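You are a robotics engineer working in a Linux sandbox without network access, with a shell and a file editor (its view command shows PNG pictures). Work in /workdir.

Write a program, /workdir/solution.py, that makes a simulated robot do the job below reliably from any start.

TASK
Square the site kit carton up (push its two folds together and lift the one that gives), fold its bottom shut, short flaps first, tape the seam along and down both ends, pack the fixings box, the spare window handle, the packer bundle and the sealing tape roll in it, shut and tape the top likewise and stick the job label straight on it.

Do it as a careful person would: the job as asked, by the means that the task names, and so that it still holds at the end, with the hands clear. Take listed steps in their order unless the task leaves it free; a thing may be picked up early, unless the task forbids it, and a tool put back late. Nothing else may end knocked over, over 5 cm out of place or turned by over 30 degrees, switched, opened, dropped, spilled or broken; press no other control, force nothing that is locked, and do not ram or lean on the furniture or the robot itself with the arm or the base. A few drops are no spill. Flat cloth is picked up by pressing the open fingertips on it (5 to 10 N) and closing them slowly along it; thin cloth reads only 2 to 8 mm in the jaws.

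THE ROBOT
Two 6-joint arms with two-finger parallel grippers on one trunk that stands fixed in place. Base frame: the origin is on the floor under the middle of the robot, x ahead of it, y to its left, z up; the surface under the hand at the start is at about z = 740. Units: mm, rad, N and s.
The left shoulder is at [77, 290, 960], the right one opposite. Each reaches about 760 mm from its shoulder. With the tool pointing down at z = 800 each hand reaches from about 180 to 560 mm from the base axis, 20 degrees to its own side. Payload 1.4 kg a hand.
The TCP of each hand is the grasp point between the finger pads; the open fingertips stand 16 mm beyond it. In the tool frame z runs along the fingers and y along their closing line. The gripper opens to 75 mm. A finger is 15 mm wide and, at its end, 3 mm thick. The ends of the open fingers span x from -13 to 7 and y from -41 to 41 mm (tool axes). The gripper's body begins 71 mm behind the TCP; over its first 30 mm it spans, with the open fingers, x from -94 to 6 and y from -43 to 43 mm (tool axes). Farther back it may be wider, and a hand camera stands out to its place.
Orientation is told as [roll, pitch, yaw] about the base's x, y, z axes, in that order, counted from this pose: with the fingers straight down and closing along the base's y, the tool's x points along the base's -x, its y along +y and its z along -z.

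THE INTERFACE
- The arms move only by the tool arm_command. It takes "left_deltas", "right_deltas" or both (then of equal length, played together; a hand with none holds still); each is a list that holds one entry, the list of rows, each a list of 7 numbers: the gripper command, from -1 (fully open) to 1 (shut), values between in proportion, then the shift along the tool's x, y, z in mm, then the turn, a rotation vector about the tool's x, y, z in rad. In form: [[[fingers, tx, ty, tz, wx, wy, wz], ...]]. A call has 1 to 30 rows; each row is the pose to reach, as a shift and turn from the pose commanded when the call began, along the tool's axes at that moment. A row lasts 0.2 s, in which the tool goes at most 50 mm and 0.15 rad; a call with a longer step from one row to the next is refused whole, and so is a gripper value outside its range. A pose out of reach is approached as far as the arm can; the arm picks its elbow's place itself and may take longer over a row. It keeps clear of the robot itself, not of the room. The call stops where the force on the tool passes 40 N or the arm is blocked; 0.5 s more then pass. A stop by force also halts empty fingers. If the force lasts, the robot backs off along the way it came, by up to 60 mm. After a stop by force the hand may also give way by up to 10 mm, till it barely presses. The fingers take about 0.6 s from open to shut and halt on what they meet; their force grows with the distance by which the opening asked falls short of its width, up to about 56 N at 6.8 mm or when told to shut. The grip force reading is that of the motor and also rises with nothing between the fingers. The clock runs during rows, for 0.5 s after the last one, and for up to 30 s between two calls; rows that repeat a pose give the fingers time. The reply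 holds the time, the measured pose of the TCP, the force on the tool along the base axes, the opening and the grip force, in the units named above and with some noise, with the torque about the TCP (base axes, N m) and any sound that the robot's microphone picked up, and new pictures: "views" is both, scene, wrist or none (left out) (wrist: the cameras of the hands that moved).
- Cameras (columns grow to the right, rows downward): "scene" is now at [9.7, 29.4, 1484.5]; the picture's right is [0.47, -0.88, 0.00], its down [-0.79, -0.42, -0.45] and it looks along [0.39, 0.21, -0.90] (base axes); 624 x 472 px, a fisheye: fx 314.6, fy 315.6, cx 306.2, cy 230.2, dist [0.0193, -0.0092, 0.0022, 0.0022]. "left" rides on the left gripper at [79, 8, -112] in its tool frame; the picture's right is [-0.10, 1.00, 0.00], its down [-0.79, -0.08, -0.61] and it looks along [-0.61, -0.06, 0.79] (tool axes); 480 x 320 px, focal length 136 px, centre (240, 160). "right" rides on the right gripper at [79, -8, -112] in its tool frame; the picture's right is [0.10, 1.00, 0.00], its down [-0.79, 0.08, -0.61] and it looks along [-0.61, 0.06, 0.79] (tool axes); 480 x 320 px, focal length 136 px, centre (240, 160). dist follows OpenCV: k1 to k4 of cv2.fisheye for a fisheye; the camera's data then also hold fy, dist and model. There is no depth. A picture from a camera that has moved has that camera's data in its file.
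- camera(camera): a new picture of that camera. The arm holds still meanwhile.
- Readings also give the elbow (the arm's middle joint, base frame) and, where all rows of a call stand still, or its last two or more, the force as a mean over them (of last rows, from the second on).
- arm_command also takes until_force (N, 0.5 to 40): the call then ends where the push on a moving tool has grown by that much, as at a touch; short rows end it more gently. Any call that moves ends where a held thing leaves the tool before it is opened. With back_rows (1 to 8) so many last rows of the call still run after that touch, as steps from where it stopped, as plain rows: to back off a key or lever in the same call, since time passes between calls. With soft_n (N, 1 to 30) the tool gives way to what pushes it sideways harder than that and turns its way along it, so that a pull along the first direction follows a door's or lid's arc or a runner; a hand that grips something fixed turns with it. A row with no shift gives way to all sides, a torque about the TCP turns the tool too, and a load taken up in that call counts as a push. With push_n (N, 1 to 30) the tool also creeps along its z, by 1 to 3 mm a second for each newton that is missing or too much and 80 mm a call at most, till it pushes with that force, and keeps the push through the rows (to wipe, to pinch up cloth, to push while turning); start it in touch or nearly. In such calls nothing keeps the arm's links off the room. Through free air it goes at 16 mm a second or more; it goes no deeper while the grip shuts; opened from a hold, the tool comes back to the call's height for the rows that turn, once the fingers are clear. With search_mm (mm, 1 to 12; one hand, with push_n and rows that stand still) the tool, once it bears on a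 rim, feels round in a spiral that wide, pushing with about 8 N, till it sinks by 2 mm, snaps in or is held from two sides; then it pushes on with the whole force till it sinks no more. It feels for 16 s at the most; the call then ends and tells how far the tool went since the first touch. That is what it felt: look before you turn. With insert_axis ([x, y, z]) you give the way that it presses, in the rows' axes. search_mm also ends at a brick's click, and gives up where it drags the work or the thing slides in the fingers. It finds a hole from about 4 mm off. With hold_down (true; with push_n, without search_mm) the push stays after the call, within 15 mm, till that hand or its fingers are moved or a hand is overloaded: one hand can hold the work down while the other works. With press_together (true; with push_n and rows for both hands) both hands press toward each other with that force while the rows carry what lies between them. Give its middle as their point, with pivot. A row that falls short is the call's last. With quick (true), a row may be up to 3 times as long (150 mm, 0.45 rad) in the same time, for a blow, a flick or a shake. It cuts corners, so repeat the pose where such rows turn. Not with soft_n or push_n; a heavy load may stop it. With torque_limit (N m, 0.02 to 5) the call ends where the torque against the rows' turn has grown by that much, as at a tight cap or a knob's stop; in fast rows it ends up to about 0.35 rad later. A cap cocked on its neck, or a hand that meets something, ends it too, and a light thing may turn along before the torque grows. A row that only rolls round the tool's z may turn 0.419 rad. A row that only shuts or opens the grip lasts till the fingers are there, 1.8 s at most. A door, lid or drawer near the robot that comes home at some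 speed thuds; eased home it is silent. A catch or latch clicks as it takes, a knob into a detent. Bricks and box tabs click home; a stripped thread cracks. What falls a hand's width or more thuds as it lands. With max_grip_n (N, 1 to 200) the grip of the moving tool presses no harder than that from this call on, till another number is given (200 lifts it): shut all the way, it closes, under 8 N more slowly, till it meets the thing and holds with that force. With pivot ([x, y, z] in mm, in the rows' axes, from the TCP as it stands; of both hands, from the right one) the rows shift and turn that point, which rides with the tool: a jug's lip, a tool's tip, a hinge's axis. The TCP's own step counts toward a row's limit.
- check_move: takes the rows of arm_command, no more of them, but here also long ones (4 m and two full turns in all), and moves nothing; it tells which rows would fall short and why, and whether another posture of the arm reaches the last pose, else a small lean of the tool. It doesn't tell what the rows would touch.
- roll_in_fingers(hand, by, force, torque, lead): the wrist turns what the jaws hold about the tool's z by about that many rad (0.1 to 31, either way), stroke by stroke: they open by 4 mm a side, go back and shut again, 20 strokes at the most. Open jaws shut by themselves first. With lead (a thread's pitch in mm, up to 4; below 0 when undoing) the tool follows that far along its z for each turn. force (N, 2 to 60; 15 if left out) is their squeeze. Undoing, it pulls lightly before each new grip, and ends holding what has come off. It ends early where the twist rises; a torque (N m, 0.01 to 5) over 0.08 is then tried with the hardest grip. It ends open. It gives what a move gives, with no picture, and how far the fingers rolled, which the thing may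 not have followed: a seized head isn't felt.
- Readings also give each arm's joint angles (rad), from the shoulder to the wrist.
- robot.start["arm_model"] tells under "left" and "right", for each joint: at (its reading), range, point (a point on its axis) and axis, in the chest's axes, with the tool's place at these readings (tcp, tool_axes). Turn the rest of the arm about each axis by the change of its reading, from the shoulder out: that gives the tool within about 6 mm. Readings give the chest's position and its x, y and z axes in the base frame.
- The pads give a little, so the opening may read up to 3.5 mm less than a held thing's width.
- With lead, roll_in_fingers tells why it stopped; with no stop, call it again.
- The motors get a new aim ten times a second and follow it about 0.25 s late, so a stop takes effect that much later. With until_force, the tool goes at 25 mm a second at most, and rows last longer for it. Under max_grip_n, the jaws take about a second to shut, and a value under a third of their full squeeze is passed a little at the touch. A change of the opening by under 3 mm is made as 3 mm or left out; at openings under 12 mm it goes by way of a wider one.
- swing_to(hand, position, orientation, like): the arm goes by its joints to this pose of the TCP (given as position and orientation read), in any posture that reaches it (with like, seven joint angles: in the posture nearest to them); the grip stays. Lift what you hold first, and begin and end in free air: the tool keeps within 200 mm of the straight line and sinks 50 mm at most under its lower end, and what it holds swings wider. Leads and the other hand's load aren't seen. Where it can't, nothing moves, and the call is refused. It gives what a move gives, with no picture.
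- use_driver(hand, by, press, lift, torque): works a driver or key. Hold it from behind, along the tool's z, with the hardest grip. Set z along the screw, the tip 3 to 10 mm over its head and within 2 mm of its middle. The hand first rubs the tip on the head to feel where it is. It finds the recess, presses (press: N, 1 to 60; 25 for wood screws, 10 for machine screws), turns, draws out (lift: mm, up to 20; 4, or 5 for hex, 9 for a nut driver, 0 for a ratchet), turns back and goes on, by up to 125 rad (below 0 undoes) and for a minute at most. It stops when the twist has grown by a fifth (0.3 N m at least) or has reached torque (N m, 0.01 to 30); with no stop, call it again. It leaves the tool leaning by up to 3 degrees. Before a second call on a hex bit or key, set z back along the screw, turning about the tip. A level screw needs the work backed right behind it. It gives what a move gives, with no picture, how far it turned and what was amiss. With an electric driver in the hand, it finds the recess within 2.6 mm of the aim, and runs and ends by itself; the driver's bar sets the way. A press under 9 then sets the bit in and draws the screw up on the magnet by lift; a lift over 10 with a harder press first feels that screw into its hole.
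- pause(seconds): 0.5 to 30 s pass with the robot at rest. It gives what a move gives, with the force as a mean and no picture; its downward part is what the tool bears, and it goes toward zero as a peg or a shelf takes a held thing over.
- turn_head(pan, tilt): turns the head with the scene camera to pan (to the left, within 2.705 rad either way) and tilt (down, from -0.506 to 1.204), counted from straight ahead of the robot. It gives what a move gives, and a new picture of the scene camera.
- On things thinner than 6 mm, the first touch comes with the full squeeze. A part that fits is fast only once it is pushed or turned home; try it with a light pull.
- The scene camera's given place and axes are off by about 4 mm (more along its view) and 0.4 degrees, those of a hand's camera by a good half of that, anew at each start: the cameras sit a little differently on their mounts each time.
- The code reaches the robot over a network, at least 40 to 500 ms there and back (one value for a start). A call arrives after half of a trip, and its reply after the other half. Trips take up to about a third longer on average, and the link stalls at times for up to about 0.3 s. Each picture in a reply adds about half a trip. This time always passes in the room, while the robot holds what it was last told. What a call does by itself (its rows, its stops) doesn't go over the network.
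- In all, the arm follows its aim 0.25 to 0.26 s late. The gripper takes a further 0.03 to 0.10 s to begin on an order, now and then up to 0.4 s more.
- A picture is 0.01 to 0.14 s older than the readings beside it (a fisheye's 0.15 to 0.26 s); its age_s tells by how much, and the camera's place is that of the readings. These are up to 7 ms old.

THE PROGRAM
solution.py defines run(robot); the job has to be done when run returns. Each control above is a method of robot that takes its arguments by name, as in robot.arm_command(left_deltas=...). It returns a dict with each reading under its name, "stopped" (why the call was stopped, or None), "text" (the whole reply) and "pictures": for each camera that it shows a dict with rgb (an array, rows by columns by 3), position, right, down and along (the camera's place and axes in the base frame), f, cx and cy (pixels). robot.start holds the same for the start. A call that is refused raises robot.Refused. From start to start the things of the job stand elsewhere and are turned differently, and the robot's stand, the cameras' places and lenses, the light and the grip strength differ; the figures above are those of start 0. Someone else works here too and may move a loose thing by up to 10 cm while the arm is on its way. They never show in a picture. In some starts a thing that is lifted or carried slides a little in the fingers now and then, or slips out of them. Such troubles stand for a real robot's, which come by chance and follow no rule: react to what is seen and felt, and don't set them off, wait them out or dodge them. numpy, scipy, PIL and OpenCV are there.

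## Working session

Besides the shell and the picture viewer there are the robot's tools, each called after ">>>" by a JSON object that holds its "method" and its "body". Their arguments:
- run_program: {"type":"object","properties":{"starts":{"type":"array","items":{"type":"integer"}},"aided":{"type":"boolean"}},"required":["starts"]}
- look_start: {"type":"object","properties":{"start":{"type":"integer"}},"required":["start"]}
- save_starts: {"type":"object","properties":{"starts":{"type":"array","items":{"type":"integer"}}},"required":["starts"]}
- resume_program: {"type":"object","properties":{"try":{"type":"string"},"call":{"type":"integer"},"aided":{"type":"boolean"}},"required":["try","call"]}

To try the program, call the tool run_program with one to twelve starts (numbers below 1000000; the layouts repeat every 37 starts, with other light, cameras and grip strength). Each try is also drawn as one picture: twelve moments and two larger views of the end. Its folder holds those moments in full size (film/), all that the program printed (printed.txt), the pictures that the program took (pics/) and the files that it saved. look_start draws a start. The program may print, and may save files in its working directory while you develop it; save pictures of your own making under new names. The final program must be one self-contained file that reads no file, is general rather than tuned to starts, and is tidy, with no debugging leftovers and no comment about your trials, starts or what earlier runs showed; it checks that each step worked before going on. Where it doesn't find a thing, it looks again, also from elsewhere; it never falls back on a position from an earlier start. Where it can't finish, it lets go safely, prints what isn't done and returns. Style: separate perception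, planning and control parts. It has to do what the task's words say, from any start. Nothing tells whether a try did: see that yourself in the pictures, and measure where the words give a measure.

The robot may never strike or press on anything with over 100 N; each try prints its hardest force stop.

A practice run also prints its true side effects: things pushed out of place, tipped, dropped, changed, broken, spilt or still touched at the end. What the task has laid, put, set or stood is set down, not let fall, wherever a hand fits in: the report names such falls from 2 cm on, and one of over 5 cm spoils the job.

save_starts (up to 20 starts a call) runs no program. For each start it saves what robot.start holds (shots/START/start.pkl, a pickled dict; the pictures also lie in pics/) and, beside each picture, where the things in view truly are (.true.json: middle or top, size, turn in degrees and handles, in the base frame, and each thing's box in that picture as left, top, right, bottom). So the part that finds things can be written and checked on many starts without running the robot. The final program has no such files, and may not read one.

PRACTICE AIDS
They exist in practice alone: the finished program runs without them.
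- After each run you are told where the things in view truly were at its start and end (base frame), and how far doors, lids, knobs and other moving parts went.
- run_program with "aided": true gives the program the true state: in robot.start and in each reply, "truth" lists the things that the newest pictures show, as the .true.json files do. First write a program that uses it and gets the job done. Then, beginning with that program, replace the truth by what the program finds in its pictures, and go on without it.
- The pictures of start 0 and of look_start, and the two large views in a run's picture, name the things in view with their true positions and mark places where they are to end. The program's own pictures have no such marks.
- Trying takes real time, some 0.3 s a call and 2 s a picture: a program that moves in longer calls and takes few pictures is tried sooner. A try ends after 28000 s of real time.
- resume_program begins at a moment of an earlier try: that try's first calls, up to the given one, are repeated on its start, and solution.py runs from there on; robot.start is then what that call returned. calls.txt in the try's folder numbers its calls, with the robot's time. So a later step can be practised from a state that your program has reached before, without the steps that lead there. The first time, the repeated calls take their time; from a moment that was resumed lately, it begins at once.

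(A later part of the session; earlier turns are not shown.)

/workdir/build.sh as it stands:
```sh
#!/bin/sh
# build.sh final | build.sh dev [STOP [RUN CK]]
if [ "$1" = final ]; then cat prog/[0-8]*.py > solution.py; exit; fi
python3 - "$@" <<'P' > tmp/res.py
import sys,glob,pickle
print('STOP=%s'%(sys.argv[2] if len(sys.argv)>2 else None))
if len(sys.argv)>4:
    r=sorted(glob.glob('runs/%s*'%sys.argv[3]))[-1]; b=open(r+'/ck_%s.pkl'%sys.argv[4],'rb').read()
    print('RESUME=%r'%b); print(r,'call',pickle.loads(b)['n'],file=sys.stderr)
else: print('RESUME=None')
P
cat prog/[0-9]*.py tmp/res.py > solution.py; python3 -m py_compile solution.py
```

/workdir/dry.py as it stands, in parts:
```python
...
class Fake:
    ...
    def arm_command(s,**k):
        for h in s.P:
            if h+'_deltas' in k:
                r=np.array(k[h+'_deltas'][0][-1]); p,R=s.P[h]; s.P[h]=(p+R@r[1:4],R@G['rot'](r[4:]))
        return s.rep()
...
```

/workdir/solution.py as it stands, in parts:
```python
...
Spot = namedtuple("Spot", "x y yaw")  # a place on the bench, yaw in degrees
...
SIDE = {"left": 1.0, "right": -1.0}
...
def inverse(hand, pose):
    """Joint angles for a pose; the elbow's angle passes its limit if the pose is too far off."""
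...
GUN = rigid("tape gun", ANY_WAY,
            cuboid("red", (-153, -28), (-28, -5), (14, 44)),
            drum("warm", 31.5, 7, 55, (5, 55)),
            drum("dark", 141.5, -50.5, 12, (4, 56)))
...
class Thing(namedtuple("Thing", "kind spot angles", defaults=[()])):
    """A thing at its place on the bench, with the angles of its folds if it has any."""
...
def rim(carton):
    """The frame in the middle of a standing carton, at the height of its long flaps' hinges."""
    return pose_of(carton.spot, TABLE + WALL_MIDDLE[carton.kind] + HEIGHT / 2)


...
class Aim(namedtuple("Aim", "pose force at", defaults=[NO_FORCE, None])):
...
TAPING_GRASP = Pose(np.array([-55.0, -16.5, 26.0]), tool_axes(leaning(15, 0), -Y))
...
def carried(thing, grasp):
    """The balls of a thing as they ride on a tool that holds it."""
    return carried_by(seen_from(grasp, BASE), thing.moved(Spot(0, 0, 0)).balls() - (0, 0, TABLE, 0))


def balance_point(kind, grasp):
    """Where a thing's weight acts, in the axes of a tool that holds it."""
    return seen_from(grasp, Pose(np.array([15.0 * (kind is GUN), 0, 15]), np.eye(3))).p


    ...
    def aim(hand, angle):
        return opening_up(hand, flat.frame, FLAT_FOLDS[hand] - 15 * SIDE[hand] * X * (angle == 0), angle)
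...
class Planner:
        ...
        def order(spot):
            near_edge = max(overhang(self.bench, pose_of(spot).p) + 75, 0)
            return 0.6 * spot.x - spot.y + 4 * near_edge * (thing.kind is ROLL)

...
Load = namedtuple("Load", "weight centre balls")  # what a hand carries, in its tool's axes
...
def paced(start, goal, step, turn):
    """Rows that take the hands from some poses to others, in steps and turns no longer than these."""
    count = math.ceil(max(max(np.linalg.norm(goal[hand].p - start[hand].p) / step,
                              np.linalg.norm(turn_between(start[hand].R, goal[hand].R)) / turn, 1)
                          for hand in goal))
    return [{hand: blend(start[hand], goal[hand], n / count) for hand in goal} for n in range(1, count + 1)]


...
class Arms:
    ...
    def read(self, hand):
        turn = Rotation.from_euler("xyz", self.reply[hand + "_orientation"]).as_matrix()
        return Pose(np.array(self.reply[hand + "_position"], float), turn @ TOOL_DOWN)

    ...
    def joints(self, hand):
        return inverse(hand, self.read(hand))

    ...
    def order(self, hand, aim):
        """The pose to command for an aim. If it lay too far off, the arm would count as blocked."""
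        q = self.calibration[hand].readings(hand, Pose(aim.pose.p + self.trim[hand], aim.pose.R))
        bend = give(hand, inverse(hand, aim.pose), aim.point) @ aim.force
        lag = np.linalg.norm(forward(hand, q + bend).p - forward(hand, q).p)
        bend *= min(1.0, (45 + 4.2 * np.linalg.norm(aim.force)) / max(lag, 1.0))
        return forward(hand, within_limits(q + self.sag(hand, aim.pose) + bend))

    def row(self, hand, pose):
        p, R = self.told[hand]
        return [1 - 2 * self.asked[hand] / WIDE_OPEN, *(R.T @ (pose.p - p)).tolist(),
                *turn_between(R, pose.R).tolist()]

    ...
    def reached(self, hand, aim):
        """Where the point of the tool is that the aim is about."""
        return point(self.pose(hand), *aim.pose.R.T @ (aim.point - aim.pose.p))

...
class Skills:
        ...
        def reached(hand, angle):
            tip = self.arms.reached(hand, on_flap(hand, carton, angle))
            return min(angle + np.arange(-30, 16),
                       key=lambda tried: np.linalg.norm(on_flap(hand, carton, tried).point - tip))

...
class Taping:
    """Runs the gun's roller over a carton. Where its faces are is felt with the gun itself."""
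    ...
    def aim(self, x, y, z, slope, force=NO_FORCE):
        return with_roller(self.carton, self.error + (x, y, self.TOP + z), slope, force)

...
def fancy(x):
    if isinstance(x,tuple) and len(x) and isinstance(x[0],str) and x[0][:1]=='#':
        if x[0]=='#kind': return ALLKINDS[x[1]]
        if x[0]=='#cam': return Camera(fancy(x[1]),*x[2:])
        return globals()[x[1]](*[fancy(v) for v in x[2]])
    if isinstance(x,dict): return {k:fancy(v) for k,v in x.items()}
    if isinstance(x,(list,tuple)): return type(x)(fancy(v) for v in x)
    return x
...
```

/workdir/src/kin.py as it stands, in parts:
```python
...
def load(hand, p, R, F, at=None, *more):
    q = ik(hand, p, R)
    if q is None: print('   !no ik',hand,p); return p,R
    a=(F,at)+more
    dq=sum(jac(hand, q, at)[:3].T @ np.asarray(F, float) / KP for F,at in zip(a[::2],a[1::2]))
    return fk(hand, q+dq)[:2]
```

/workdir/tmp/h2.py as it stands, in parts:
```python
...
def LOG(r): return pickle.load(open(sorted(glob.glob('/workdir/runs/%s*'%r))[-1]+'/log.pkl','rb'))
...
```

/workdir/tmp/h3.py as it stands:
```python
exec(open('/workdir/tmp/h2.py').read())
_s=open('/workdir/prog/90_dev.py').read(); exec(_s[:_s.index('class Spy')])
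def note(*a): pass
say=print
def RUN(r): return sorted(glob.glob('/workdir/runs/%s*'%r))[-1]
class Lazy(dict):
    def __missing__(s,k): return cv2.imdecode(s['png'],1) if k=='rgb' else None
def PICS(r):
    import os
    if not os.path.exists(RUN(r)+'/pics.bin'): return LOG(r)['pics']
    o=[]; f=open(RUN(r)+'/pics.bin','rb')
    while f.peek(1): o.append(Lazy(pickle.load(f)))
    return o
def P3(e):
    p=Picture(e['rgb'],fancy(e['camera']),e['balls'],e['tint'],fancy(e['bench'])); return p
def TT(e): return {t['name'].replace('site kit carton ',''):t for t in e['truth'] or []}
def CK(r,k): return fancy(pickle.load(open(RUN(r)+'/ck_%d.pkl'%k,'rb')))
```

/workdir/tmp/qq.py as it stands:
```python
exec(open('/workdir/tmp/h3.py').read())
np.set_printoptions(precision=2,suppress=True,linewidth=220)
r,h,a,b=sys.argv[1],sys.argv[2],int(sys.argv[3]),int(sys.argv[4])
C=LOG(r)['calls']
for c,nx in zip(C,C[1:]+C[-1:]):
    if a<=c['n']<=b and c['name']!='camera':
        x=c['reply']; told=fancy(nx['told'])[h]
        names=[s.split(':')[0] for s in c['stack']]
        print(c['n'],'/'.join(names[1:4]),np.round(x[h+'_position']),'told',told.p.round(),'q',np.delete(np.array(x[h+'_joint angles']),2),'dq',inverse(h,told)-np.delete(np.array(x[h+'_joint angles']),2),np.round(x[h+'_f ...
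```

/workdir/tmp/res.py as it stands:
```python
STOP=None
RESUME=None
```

>>> {"method": "run_program", "body": {"starts": [30]}}

```text
start 30: the program ran to its end; ended at 262 s after 122 calls; force stops 0; side effects: none; picture: runs/095_start30/film.png
truly, at the start (base frame, mm): fixings box middle [410.0, 75.0, 756.0], turned -6.0 degrees; site kit carton inside top [508.0, -74.0, 818.0], turned -116.0 degrees; spare window handle middle [502.0, 243.0, 749.0], turned 173.0 degrees; packer bundle middle [427.0, 175.0, 752.0], turned -3.0 degrees; sealing tape roll middle [541.0, 153.0, 750.0], turned 43.0 degrees; job label middle [690.0, 172.0, 815.0], turned -94.0 degrees; site kit carton back bottom flap middle [403.0, -190.0, 751.0], turned to 0.0 degrees (shut 90.0, open 0.0); site kit carton front bottom flap middle [468.0, -55.0, 742.0], turned to 0.0 degrees (shut 90.0, open 0.0); site kit carton back wall middle [481.0, -228.0, 751.0], turned to 178.0 degrees (shut 90.0, open 0.0); site kit carton left bottom flap middle [487.0, -25.0, 748.0], turned to 0.0 degrees (shut 90.0, open 0.0); site kit carton left wall middle [561.0, -61.0, 748.0], turned to 2.0 degrees (shut 90.0, open 0.0); site kit carton back top flap middle [559.0, -265.0, 751.0], turned to 0.0 degrees (shut 90.0, open 0.0); site kit carton left top flap middle [635.0, -96.0, 748.0], turned to 0.0 degrees (shut 90.0, open 0.0)
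truly, at the end (base frame, mm): fixings box middle [410.0, 75.0, 756.0], turned -6.0 degrees; site kit carton inside top [508.0, -74.0, 818.0], turned -116.0 degrees; spare window handle middle [502.0, 243.0, 749.0], turned 173.0 degrees; packer bundle middle [427.0, 175.0, 752.0], turned -3.0 degrees; sealing tape roll middle [541.0, 153.0, 750.0], turned 43.0 degrees; job label middle [690.0, 172.0, 815.0], turned -94.0 degrees; red tape gun middle [418.0, -601.0, 769.0], turned 38.0 degrees
truly, parts that move: site kit carton back bottom flap turns from 90 (shut) to 0 (open) degrees: 0 at the start, 0 to 0 on the way, 0 at the end; site kit carton front bottom flap turns from 90 (shut) to 0 (open) degrees: 0 at the start, 0 to 0 on the way, 0 at the end; site kit carton back wall turns from 90 (shut) to 0 (open) degrees: 178 at the start, 178 to 178 on the way, 178 at the end; site kit carton left bottom flap turns from 90 (shut) to 0 (open) degrees: 0 at the start, 0 to 0 on the way, 0 at the end; site kit carton left wall turns from 90 (shut) to 0 (open) degrees: 2 at the start, 2 to 2 on the way, 2 at the end; site kit carton back top flap turns from 90 (shut) to 0 (open) degrees: 0 at the start, 0 to 0 on the way, 0 at the end; site kit carton left top flap turns from 90 (shut) to 0 (open) degrees: 0 at the start, 0 to 0 on the way, 0 at the end; site kit carton front top flap turns from 90 (shut) to 0 (open) degrees: 0 at the start, 0 to 0 on the way, 0 at the end
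 down |  | pos [-3.1 -4.9 -2.5] F [-0.1, -0.8, -2.9] lag [-8.2 -2.  49.7]
plain |  | pos [-1.1 -5.   7.2] F [0.5, 0.3, -6.2] lag [-10.2  -1.9  70. ]
   still |  | pos [-1.1 -5.   7.3] F [0.9, -0.6, -5.0] lag [-10.2  -1.9  69.9]
 down |  | pos [-2.3 -5.  -3.6] F [0.9, 0.2, -2.7] lag [-9.  -1.9 50.8]
stay1 |  | pos [-0.8 -5.1  6.6] F [-0.4, -0.1, -5.5] lag [-10.5  -1.8  70.6]
   still |  | pos [-0.8 -5.1  6.8] F [-0.4, 0.4, -5.5] lag [-10.5  -1.8  70.4]
 down |  | pos [-2.8 -4.9 -1.5] F [-0.3, 0.4, -2.4] lag [-8.5 -2.  48.7]
stay4 |  | pos [-1.1 -5.3  6.9] F [-0.2, 1.5, -5.9] lag [-10.2  -1.6  70.3]
   still |  | pos [-1.1 -5.4  7.1] F [-0.2, -0.1, -5.8] lag [-10.2  -1.5  70.1]
 down |  | pos [-3.  -5.  -2.1] F [-0.8, 0.3, -2.6] lag [-8.3 -1.9 49.3]
back1 |  | pos [-0.5 -5.5  7. ] F [-0.4, 0.8, -5.6] lag [-10.8  -1.4  69.2]
   still |  | pos [-0.5 -5.5  7.3] F [0.0, 1.0, -5.4] lag [-10.8  -1.4  68.9]
 down |  | pos [-2.9 -5.5 -2.4] F [0.1, -0.1, -2.9] lag [-8.4 -1.4 49.6]
back1 stay |  | pos [-0.8 -5.7  6. ] F [0.1, -0.3, -5.9] lag [-10.5  -1.2  70.2]
   still |  | pos [-0.8 -5.7  6.2] F [-1.0, 0.3, -5.6] lag [-10.5  -1.2  70. ]
 down |  | pos [-3.1 -5.4 -2.7] F [0.8, 0.5, -2.5] lag [-8.2 -1.5 49.9]
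back3 stay |  | pos [-1.  -5.9  4.3] F [-0.2, 0.7, -6.1] lag [-10.3  -1.   69.9]
   still |  | pos [-1.  -5.9  4.6] F [0.8, 1.1, -4.6] lag [-10.3  -1.   69.6]
 down |  | pos [-2.7 -5.4 -2.3] F [0.2, 1.1, -4.1] lag [-8.6 -1.5 49.5]
back3 stay4 |  | pos [-1.1 -5.9  5.2] F [-0.9, 0.6, -5.3] lag [-10.2  -1.   69. ]
   still |  | pos [-1.1 -5.9  5.5] F [0.2, -0.3, -4.7] lag [-10.2  -1.   68.7]
 down |  | pos [-2.7 -5.6 -1.7] F [-0.2, -0.2, -3.3] lag [-8.6 -1.3 48.9]
stay4 back2 |  | pos [-0.5 -5.4  7.1] F [0.2, -0.8, -3.7] lag [-10.8  -1.5  68.1]
   still |  | pos [-0.5 -5.4  7.4] F [-0.1, -0.6, -5.0] lag [-10.8  -1.5  67.8]
 down |  | pos [-3.2 -5.7 -2.4] F [0.3, -0.4, -2.6] lag [-8.1 -1.2 49.6]
side2 |  | pos [-0.1 -4.7  7.6] F [0.1, -0.7, -5.1] lag [-11.2  -0.2  69.6]
   still |  | pos [-0.1 -4.7  7.8] F [0.4, 0.2, -5.5] lag [-11.2  -0.2  69.4]
 down |  | pos [-2.9 -6.  -2.6] F [0.7, 0.1, -2.7] lag [-8.4 -0.9 49.8]
side6 |  | pos [-0.9 -3.8  8.6] F [-0.6, -1.1, -5.7] lag [-10.4   2.9  68.6]
   still |  | pos [-0.9 -3.7  8.8] F [-0.2, -1.1, -5.0] lag [-10.4   2.8  68.4]
#122 ended after 1 exp
```

```bash
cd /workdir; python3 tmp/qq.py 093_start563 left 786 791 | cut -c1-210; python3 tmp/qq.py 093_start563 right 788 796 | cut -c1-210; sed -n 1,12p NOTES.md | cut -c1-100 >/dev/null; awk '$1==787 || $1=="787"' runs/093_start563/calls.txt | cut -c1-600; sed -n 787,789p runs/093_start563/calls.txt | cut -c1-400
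```

```text
786 move/settle/go [402. 130. 848.] told [327. 166. 788.] q [ 0.51  0.18  2.31 -0.03  1.7   0.12] dq [ 0.    0.08  0.06  0.19 -0.03 -0.  ] [-2.  2. 19.] 74.5 
787 move/settle/go [417. 123. 861.] told [417. 123. 861.] q [ 0.5   0.17  2.31 -0.1   1.71  0.13] dq [ 0.  0. -0. -0.  0. -0.] [ 0. -0.  3.] 75.0 stopped in row 10 (right hand)
788 withdraw/attempt/run [417. 123. 862.] told [417. 123. 861.] q [ 0.5   0.17  2.3  -0.1   1.71  0.13] dq [ 0.  0.  0. -0.  0. -0.] [0. 0. 3.] 75.0 
789 move/back_off/withdraw [379. 137. 903.] told [386. 133. 915.] q [ 0.52 -0.03  2.29  0.2   1.71  0.13] dq [ 0.01 -0.03  0.03 -0.07  0.02  0.01] [ 1. -0.  0.] 74.8 
790 move/back_off/withdraw [378. 137. 903.] told [386. 133. 915.] q [ 0.52 -0.03  2.29  0.2   1.71  0.13] dq [ 0.   -0.03  0.03 -0.07  0.02  0.01] [ 2. -1.  0.] 74.8 
791 travel/rest/withdraw [379. 137. 903.] told [378. 137. 903.] q [ 0.52 -0.03  2.29  0.2   1.71  0.13] dq [ 0. -0. -0.  0.  0.  0.] [-0.  1.  0.] 74.8 
788 withdraw/attempt/run [ 548.   67. 1053.] told [ 548.   67. 1053.] q [ 0.48  0.59  1.29  0.02  0.86 -0.28] dq [-0.  0. -0.  0. -0. -0.] [ 2.  0. -2.] 21.9 
789 move/back_off/withdraw [ 548.   67. 1053.] told [ 548.   67. 1053.] q [ 0.48  0.59  1.29  0.02  0.86 -0.28] dq [ 0.  0. -0.  0. -0.  0.] [ 2.  0. -2.] 21.9 
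790 move/back_off/withdraw [ 536.   33. 1104.] told [ 536.   30. 1138.] q [ 0.42  0.45  1.36  0.02  0.78 -0.29] dq [-0.   -0.03 -0.03 -0.01 -0.   -0.03] [ 3.  2. -3.] 21.9 
791 travel/rest/withdraw [ 536.   33. 1104.] told [ 536.   30. 1138.] q [ 0.42  0.45  1.36  0.02  0.78 -0.29] dq [-0.   -0.03 -0.03 -0.01 -0.   -0.03] [ 4.  2. -3.] 21.9 
792 move/travel/rest [ 536.   33. 1104.] told [ 536.   30. 1138.] q [ 0.42  0.45  1.36  0.02  0.78 -0.29] dq [-0.   -0.03 -0.03 -0.01 -0.   -0.03] [ 2.  1. -3.] 21.9 
793 travel/put/withdraw [ 536.   34. 1106.] told [ 537.   35. 1160.] q [ 0.42  0.45  1.36  0.01  0.78 -0.29] dq [-0.   -0.04 -0.03 -0.1  -0.02 -0.01] [ 1.  1. -4.] 21.9 
794 move/travel/put [ 585. -458.  969.] told [ 591. -456.  989.] q [-0.49  0.72  1.12  0.67  1.03  0.7 ] dq [-0.   -0.01 -0.04  0.   -0.04  0.04] [-4.  4. -6.] 21.9 
795 move/travel/put [ 316. -743.  835.] told [ 323. -742.  844.] q [-1.23  1.02  0.96  1.1   1.27  1.49] dq [-0.   -0.   -0.01  0.01 -0.06  0.01] [-1. -0. -3.] 21.9 
796 move/settle/lower [ 316. -743.  835.] told [ 323. -742.  844.] q [-1.23  1.02  0.96  1.1   1.27  1.49] dq [-0.   -0.   -0.01  0.01 -0.06  0.01] [-1. -0. -3.] 21.9 
787 2003.8 s arm_command
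787 2003.8 s arm_command
788 2007.1 s pause
789 2009.7 s arm_command
```

```bash
cd /workdir; python3 - <<'E'
exec(open('/workdir/tmp/h3.py').read())
C={c['n']:c for c in LOG('093_start563')['calls']}
e=[e for e in PICS('093_start563') if e['n']<=786][-1]
open('tmp/st563.py','w').write('S563=%r\n'%pickle.dumps(dict(told=C[787]['told'],things=e['things'])))
print(fancy(e['things'])['carton'].spot, e['n'])
E
cat > tmp/exp_block.py <<'E'
def dev_steps(job):
    def exp():
        d=fancy(pickle.loads(S563)); A=job.arms; A.reply=A.robot.start; h='right'; robot=A.robot
        job.things=d['things']; A.told=d['told']; A.asked=dict(left=75.,right=0.); A.unsure=set()
        gun=Thing(GUN,Spot(0,0,0)); A.load[h]=Load(5.3,balance_point(GUN,TAPING_GRASP),carried(gun,TAPING_GRASP))
        carton=job.things['carton']; T=Taping(A,carton); T.error=np.array([3.45,-6,-7.34]); A.trim={k:np.zeros(3) for k in SIDE}
        for _ in range(4): A.trim[h]=A.trim[h]+A.told[h].p-A.order(h,T.aim(T.END,0,-20,88,-3*X)).p
        print('trim',A.trim[h])
        def show(name):
            r=A.reply; print(name,'|',(r['stopped'] or '')[:52],'| roller',(A.reached(h,T.aim(T.END,0,0,88))-T.aim(T.END,0,0,88).point)@rim(carton).R,'F',r['right_force'],'lag',last.p-r['right_position'],'dq',(inverse(h,last)-A.joints(h)).round(2).tolist(),r.get('heard') or '')
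        def rows_to(aim,step=6): return [r[h] for r in paced(A.told,{h:A.order(h,aim)},step,0.05)]
        def play(name,poses,**o):
            nonlocal last
            A.reply=robot.arm_command(right_deltas=[[A.row(h,p) for p in poses]],**o); last=poses[-1]; show(name)
            A.told[h]=A.read(h) if A.reply['stopped'] else last
            return A.reply['stopped']
        last=A.told[h]; show('start')
        VARIANT(T,A,play,rows_to)
    return [('prep',job.prepare)]*14+[('exp',exp)]
TRIES=0
def VARIANT(T,A,play,rows_to):
    rows=rows_to(T.aim(T.END+4,0,4,86))
    for k,p in enumerate(rows):
        if play('row %d'%k,[p]): return
    play('stay',rows[-1:]*3)
    rows=rows_to(T.aim(T.END+4,0,20,86))
    for k,p in enumerate(rows):
        if play('more %d'%k,[p]): return
E
./build.sh dev 20 093_start563 13; cat tmp/st563.py tmp/exp_block.py >> solution.py
```

```text
Spot(x=np.float64(415.6523821078062), y=np.float64(118.34316346760897), yaw=np.float64(-18.46345555034233)) 783
runs/093_start563 call 711
```

>>> {"method": "resume_program", "body": {"try": "093_start563", "call": 786}}

```text
start 563: the program ran to its end; ended at 2010 s after 9 calls; force stops 0; side effects: site carton back top is still touched; site carton front top is still touched; site gun is still touched; picture: runs/096_start563/film.png
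truly, at the start (base frame, mm): site kit carton middle [397.0, -279.0, 742.0], turned -66.0 degrees; fixings box middle [409.0, -76.0, 756.0], turned -4.0 degrees; site kit carton inside top [359.0, -296.0, 818.0], turned -66.0 degrees; spare window handle middle [449.0, 60.0, 749.0], turned 95.0 degrees; packer bundle middle [594.0, 82.0, 752.0], turned -109.0 degrees; sealing tape roll middle [363.0, 79.0, 750.0], turned -78.0 degrees; job label middle [550.0, -71.0, 815.0], turned -103.0 degrees; site kit carton left bottom flap middle [308.0, -280.0, 748.0], turned to 0.0 degrees (shut 90.0, open 0.0); site kit carton front bottom flap middle [318.0, -314.0, 742.0], turned to 0.0 degrees (shut 90.0, open 0.0); site kit carton left wall middle [383.0, -247.0, 748.0], turned to 2.0 degrees (shut 90.0, open 0.0); site kit carton left top flap middle [459.0, -214.0, 748.0], turned to 0.0 degrees (shut 90.0, open 0.0); site kit carton front top flap middle [477.0, -244.0, 742.0], turned to 0.0 degrees (shut 90.0, open 0.0); site kit carton back bottom flap middle [379.0, -451.0, 751.0], turned to 0.0 degrees (shut 90.0, open 0.0); site kit carton back wall middle [458.0, -416.0, 751.0], turned to 178.0 degrees (shut 90.0, open 0.0); site kit carton back top flap middle [537.0, -382.0, 751.0], turned to 0.0 degrees (shut 90.0, open 0.0); label feeder middle [575.0, -76.0, 777.0], turned -103.0 degrees
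truly, at the end (base frame, mm): site kit carton middle [396.0, 47.0, 790.0], turned 161.0 degrees; fixings box middle [408.0, 95.0, 763.0], turned -15.0 degrees; site kit carton inside top [420.0, 119.0, 748.0], turned 161.0 degrees; spare window handle middle [413.0, 153.0, 756.0], turned -17.0 degrees; packer bundle middle [481.0, 149.0, 759.0], turned 158.0 degrees; sealing tape roll middle [420.0, 97.0, 789.0], turned -96.0 degrees; job label middle [550.0, -71.0, 815.0], turned -103.0 degrees; site kit carton back top flap middle [432.0, 158.0, 848.0], turned to 74.7 degrees (shut 90.0, open 0.0); site kit carton front top flap middle [407.0, 82.0, 847.0], turned to 75.8 degrees (shut 90.0, open 0.0); site kit carton right top flap middle [350.0, 143.0, 835.0], turned to 88.8 degrees (shut 90.0, open 0.0); red tape gun middle [571.0, 56.0, 988.0], turned -40.0 degrees; site kit carton left top flap middle [489.0, 96.0, 835.0], turned to 88.9 degrees (shut 90.0, open 0.0); site kit carton back wall middle [444.0, 193.0, 790.0], turned to 90.5 degrees (shut 90.0, open 0.0); site kit carton right wall middle [314.0, 156.0, 790.0], turned to 89.5 degrees (shut 90.0, open 0.0); site kit carton left wall middle [526.0, 84.0, 790.0], turned to 89.5 degrees (shut 90.0, open 0.0); label feeder middle [575.0, -76.0, 777.0], turned -103.0 degrees
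truly, parts that move: site kit carton left bottom flap turns from 90 (shut) to 0 (open) degrees: 0 at the start, 0 to 145.8 on the way, 89.7 at the end; site kit carton front bottom flap turns from 90 (shut) to 0 (open) degrees: 0 at the start, -0.1 to 90.3 on the way, 90 at the end; site kit carton left wall turns from 90 (shut) to 0 (open) degrees: 2 at the start, 2 to 133.8 on the way, 89.5 at the end; site kit carton left top flap turns from 90 (shut) to 0 (open) degrees: 0 at the start, 0 to 144.2 on the way, 88.9 at the end; site kit carton front top flap turns from 90 (shut) to 0 (open) degrees: 0 at the start, -1.8 to 90.3 on the way, 75.8 at the end; site kit carton back bottom flap turns from 90 (shut) to 0 (open) degrees: 0 at the start, -6.1 to 90.3 on the way, 90 at the end; site kit carton back wall turns from 90 (shut) to 0 (open) degrees: 178 at the start, 46.2 to 178 on the way, 90.5 at the end; site kit carton back top flap turns from 90 (shut) to 0 (open) degrees: 0 at the start, -0.2 to 88.8 on the way, 74.7 at the end
trim [-10.   -0.9   5.6]
start |  | roller [ -4.7  -5.  -18.6] F [2.1, -1.1, -6.1] lag [-22.9  18.   43.8] dq [0.03, -0.04, -0.03, -0.02, -0.08, 0.07] 
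row 0 |  | roller [ -4.2  -4.5 -15.3] F [3.7, -0.1, -5.7] lag [-20.9  16.4  45.2] dq [0.02, -0.05, -0.03, -0.03, -0.07, 0.06] 
row 1 |  | roller [ -4.8  -2.3 -12.1] F [-0.1, -1.6, -5.3] lag [-18.5  14.2  46.9] dq [0.02, -0.05, -0.03, -0.03, -0.06, 0.04] 
row 2 |  | roller [-9.7  0.8 -5.6] F [2.1, 0.8, -3.7] lag [-11.8   8.8  45. ] dq [0.01, -0.04, -0.03, -0.04, -0.05, 0.02] 
row 3 |  | roller [-10.1   1.3  -5. ] F [1.2, 0.0, -4.6] lag [-9.3  7.3 49.4] dq [0.01, -0.05, -0.03, -0.04, -0.04, 0.01] 
row 4 |  | roller [-10.5   0.5  -3.5] F [-2.4, -2.4, -5.6] lag [-6.9  6.4 52.7] dq [0.01, -0.05, -0.03, -0.05, -0.03, 0.0] 
row 5 |  | roller [-11.   -0.5  -0.7] F [4.2, 2.0, -3.9] lag [-3.8  5.3 54.8] dq [0.01, -0.05, -0.03, -0.06, -0.02, -0.0] 
row 6 |  | roller [-10.7  -1.2  -0.9] F [0.9, 0.5, -5.3] lag [-1.6  4.  59.8] dq [0.0, -0.05, -0.04, -0.07, -0.02, -0.01] 
row 7 |  | roller [-7.4 -0.9  2.9] F [4.2, 2.3, -3.6] lag [-0.5  3.1 60.5] dq [0.0, -0.05, -0.03, -0.08, -0.01, -0.02] 
row 8 | stopped in row 1 (right hand): the arm was blocked;  | roller [ -9.6 -12.9  -8.8] F [0.4, -0.3, -1.0] lag [ 0.7  6.7 78. ] dq [0.01, -0.06, -0.04, -0.12, -0.02, -0.02] 
#720 ended after 14 exp
```

```bash
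cd /workdir && ls && wc -l prog/*.py && cat build.sh && cat tmp/exp_block.py
```

```text
__pycache__
build.sh
dry.py
exp.py
exp_gunpick.py
exp_sq.py
exp_tape1.py
exp_tape2.py
exp_tape3.py
exp_turn.py
mk.sh
mont.py
n.sh
pics
prog
runs
sheet.py
shots
solution.py
src
start0
tmp
tools_mont.py
tools_tab.py
    41 prog/00_head.py
   158 prog/10_geometry.py
   175 prog/20_arm.py
   170 prog/30_things.py
   433 prog/40_camera.py
   370 prog/45_moves.py
   680 prog/50_plan.py
   266 prog/60_control.py
   374 prog/65_skills.py
   520 prog/70_job.py
    64 prog/90_dev.py
    33 prog/95_exp.py
  3284 total
#!/bin/sh
# build.sh final | build.sh dev [STOP [RUN CK]]
if [ "$1" = final ]; then cat prog/[0-8]*.py > solution.py; exit; fi
python3 - "$@" <<'P' > tmp/res.py
import sys,glob,pickle
print('STOP=%s'%(sys.argv[2] if len(sys.argv)>2 else None))
if len(sys.argv)>4:
    r=sorted(glob.glob('runs/%s*'%sys.argv[3]))[-1]; b=open(r+'/ck_%s.pkl'%sys.argv[4],'rb').read()
    print('RESUME=%r'%b); print(r,'call',pickle.loads(b)['n'],file=sys.stderr)
else: print('RESUME=None')
P
cat prog/[0-9]*.py tmp/res.py > solution.py; python3 -m py_compile solution.py
def dev_steps(job):
    def exp():
        d=fancy(pickle.loads(S563)); A=job.arms; A.reply=A.robot.start; h='right'; robot=A.robot
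        job.things=d['things']; A.told=d['told']; A.asked=dict(left=75.,right=0.); A.unsure=set()
        gun=Thing(GUN,Spot(0,0,0)); A.load[h]=Load(5.3,balance_point(GUN,TAPING_GRASP),carried(gun,TAPING_GRASP))
        carton=job.things['carton']; T=Taping(A,carton); T.error=np.array([3.45,-6,-7.34]); A.trim={k:np.zeros(3) for k in SIDE}
        for _ in range(4): A.trim[h]=A.trim[h]+A.told[h].p-A.order(h,T.aim(T.END,0,-20,88,-3*X)).p
        print('trim',A.trim[h])
        def show(name):
            r=A.reply; print(name,'|',(r['stopped'] or '')[:52],'| roller',(A.reached(h,T.aim(T.END,0,0,88))-T.aim(T.END,0,0,88).point)@rim(carton).R,'F',r['right_force'],'lag',last.p-r['right_position'],'dq',(inverse(h,last)-A.joints(h)).round(2).tolist(),r.get('heard') or '')
        def rows_to(aim,step=6): return [r[h] for r in paced(A.told,{h:A.order(h,aim)},step,0.05)]
        def play(name,poses,**o):
            nonlocal last
            A.reply=robot.arm_command(right_deltas=[[A.row(h,p) for p in poses]],**o); last=poses[-1]; show(name)
            A.told[h]=A.read(h) if A.reply['stopped'] else last
            return A.reply['stopped']
        last=A.told[h]; show('start')
        VARIANT(T,A,play,rows_to)
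    return [('prep',job.prepare)]*14+[('exp',exp)]
TRIES=0
def VARIANT(T,A,play,rows_to):
    rows=rows_to(T.aim(T.END+4,0,4,86))
    for k,p in enumerate(rows):
        if play('row %d'%k,[p]): return
    play('stay',rows[-1:]*3)
    rows=rows_to(T.aim(T.END+4,0,20,86))
    for k,p in enumerate(rows):
        if play('more %d'%k,[p]): return
```

```bash
cd /workdir && grep -n "^class \|^    def \|^def " prog/60_control.py prog/65_skills.py prog/70_job.py
```

```text
prog/60_control.py:10:def expect(holds, complaint):
prog/60_control.py:15:def paced(start, goal, step, turn):
prog/60_control.py:23:def shortfalls(reply):
prog/60_control.py:30:def stopped_at(start, goal, short):
prog/60_control.py:36:class Arms:
prog/60_control.py:39:    def __init__(self, robot):
prog/60_control.py:50:    def read(self, hand):
prog/60_control.py:54:    def opening(self, hand):
prog/60_control.py:57:    def squeeze(self, hand):
prog/60_control.py:60:    def joints(self, hand):
prog/60_control.py:63:    def pose(self, hand):
prog/60_control.py:66:    def tip(self, hand):
prog/60_control.py:69:    def on_tool(self, hand):
prog/60_control.py:72:    def balls(self, hand):
prog/60_control.py:75:    def sag(self, hand, pose):
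prog/60_control.py:79:    def bend(self, hand):
prog/60_control.py:83:    def order(self, hand, aim):
prog/60_control.py:91:    def row(self, hand, pose):
prog/60_control.py:96:    def play(self, rows, **options):
prog/60_control.py:118:    def move(self, step=20.0, turn=0.1, stay=0, **paths):
prog/60_control.py:128:    def reached(self, hand, aim):
prog/60_control.py:132:    def settle(self, hand, aim, tries=4, tolerance=1.5, against=None, step=6.0):
prog/60_control.py:145:    def feel(self, hand, aim, way, far, step=4.0):
prog/60_control.py:157:    def wait(self, seconds):
prog/60_control.py:160:    def relax(self):
prog/60_control.py:167:    def back_off(self, hand):
prog/60_control.py:173:    def fingers(self, force=200.0, **openings):
prog/60_control.py:178:    def travel(self, hand, goal, boxes):
prog/60_control.py:199:    def swing(self, hand, goal):
prog/60_control.py:208:    def at_rest(self, hand):
prog/60_control.py:211:    def rest(self, boxes, hands=tuple(SIDE)):
prog/60_control.py:217:class Eyes:
prog/60_control.py:222:    def __init__(self, robot, arms):
prog/60_control.py:226:    def take(self, name):
prog/60_control.py:239:    def wrist(self, hand):
prog/60_control.py:242:    def sighting(self, hand):
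prog/60_control.py:246:    def head(self, pan=AHEAD):
prog/60_control.py:254:    def find_bench(self):
prog/65_skills.py:1:class Skills:
prog/65_skills.py:4:    def __init__(self, arms):
prog/65_skills.py:7:    def miss(self, paths):
prog/65_skills.py:12:    def follow(self, paths, step=6.0, stay=0):
prog/65_skills.py:17:    def holds(self, hand):
prog/65_skills.py:20:    def grip(self, hand, thing, grasp):
prog/65_skills.py:31:    def lift(self, hand, height):
prog/65_skills.py:36:    def slide(self, hand, thing, grasp, spot):
prog/65_skills.py:49:    def lower(self, hand, pose, height):
prog/65_skills.py:65:    def set_down(self, hand, pose, height, aside=(0, 0, 0)):
prog/65_skills.py:80:    def let_go(self, hand, by):
prog/65_skills.py:88:    def drag(self, drag):
prog/65_skills.py:104:    def push_folds_together(self, frame):
prog/65_skills.py:120:    def open_up(self, lying):
prog/65_skills.py:150:    def reach_flap(self, hand, before, at):
prog/65_skills.py:154:    def pinch_flap(self, hand):
prog/65_skills.py:159:    def crease(self, crease, carton, start):
prog/65_skills.py:172:    def move_by_the_flap(self, hold):
prog/65_skills.py:192:    def shift(self, hold):
prog/65_skills.py:205:    def bend_flaps(self, on_flap, carton, angles, seconds):
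prog/65_skills.py:234:    def hold_shut(self, carton, hold):
prog/65_skills.py:239:    def peel_label(self, pinch, frame):
prog/65_skills.py:252:    def press_label(self, hand, carton, label, x):
prog/65_skills.py:257:    def let_label_go(self, pinch, target):
prog/65_skills.py:262:class Taping:
prog/65_skills.py:269:    def __init__(self, arms, carton):
prog/65_skills.py:273:    def aim(self, x, y, z, slope, force=NO_FORCE):
prog/65_skills.py:276:    def go(self, x, z, slope, force=NO_FORCE, y=0.0, tries=1):
prog/65_skills.py:283:    def feel(self, x, z, slope, way, y=0.0, gap=20.0):
prog/65_skills.py:292:    def lean(self, x, z, slope, way, forces):
prog/65_skills.py:296:    def find_carton(self, boxes):
prog/65_skills.py:309:    def up_the_far_end(self):
prog/65_skills.py:323:    def over_the_far_edge(self):
prog/65_skills.py:339:    def along_the_seam(self, distances=(70, 95, 120, 145, 170, 195, 209, 218, 225)):
prog/65_skills.py:350:    def down_the_near_end(self, dropped):
prog/65_skills.py:361:    def cut(self):
prog/70_job.py:8:class Workshop:
prog/70_job.py:11:    def __init__(self, robot):
prog/70_job.py:26:    def plan(self):
prog/70_job.py:29:    def others(self, *names):
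prog/70_job.py:32:    def boxes(self):
prog/70_job.py:39:    def seek(self, expected, picture, anywhere=False):
prog/70_job.py:62:    def survey(self):
prog/70_job.py:75:    def calibrate(self):
prog/70_job.py:87:    def look(self, name="carton"):
prog/70_job.py:114:    def find_again(self, thing, picture):
prog/70_job.py:125:    def confirm(self, thing, hand=None):
prog/70_job.py:143:    def track(self, carton, leeway=0.0):
prog/70_job.py:152:    def approach(self, aims, opening=0.0):
prog/70_job.py:157:    def take(self, hand, thing, grasp):
prog/70_job.py:164:    def pick(self, hand, thing, grasp):
prog/70_job.py:170:    def put(self, hand, target):
prog/70_job.py:178:    def move_thing(self, way):
prog/70_job.py:195:    def shift(self, choice):
prog/70_job.py:210:    def bring(self, spot_for):
prog/70_job.py:225:    def withdraw(self):
prog/70_job.py:247:class Job(Workshop):
prog/70_job.py:250:    def __init__(self, robot):
prog/70_job.py:254:    def prepare(self):
prog/70_job.py:258:    def make_room(self):
prog/70_job.py:266:    def square(self):
prog/70_job.py:281:    def turn_bottom_up(self):
prog/70_job.py:289:    def turn_upright(self):
prog/70_job.py:297:    def fold_short_flaps(self):
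prog/70_job.py:306:    def crease(self, carton, side):
prog/70_job.py:317:    def fold_long_flaps(self):
prog/70_job.py:332:    def lay_gun_to_hand(self):
prog/70_job.py:340:    def taped(self):
prog/70_job.py:346:    def tape(self):
prog/70_job.py:352:    def run_the_gun_over(self):
prog/70_job.py:377:    def get_at(self, kind):
prog/70_job.py:384:    def put_in(self, way):
prog/70_job.py:394:    def pack(self, kind):
prog/70_job.py:411:    def put_gun_back(self):
prog/70_job.py:419:    def take_label(self):
prog/70_job.py:432:    def lay_label(self):
prog/70_job.py:448:    def label_on(self, carton):
prog/70_job.py:455:    def press_label_on(self):
prog/70_job.py:467:    def steps(self):
prog/70_job.py:483:    def attempt(self, step, patience=4):
prog/70_job.py:503:    def leave(self):
prog/70_job.py:510:def run(robot):
```

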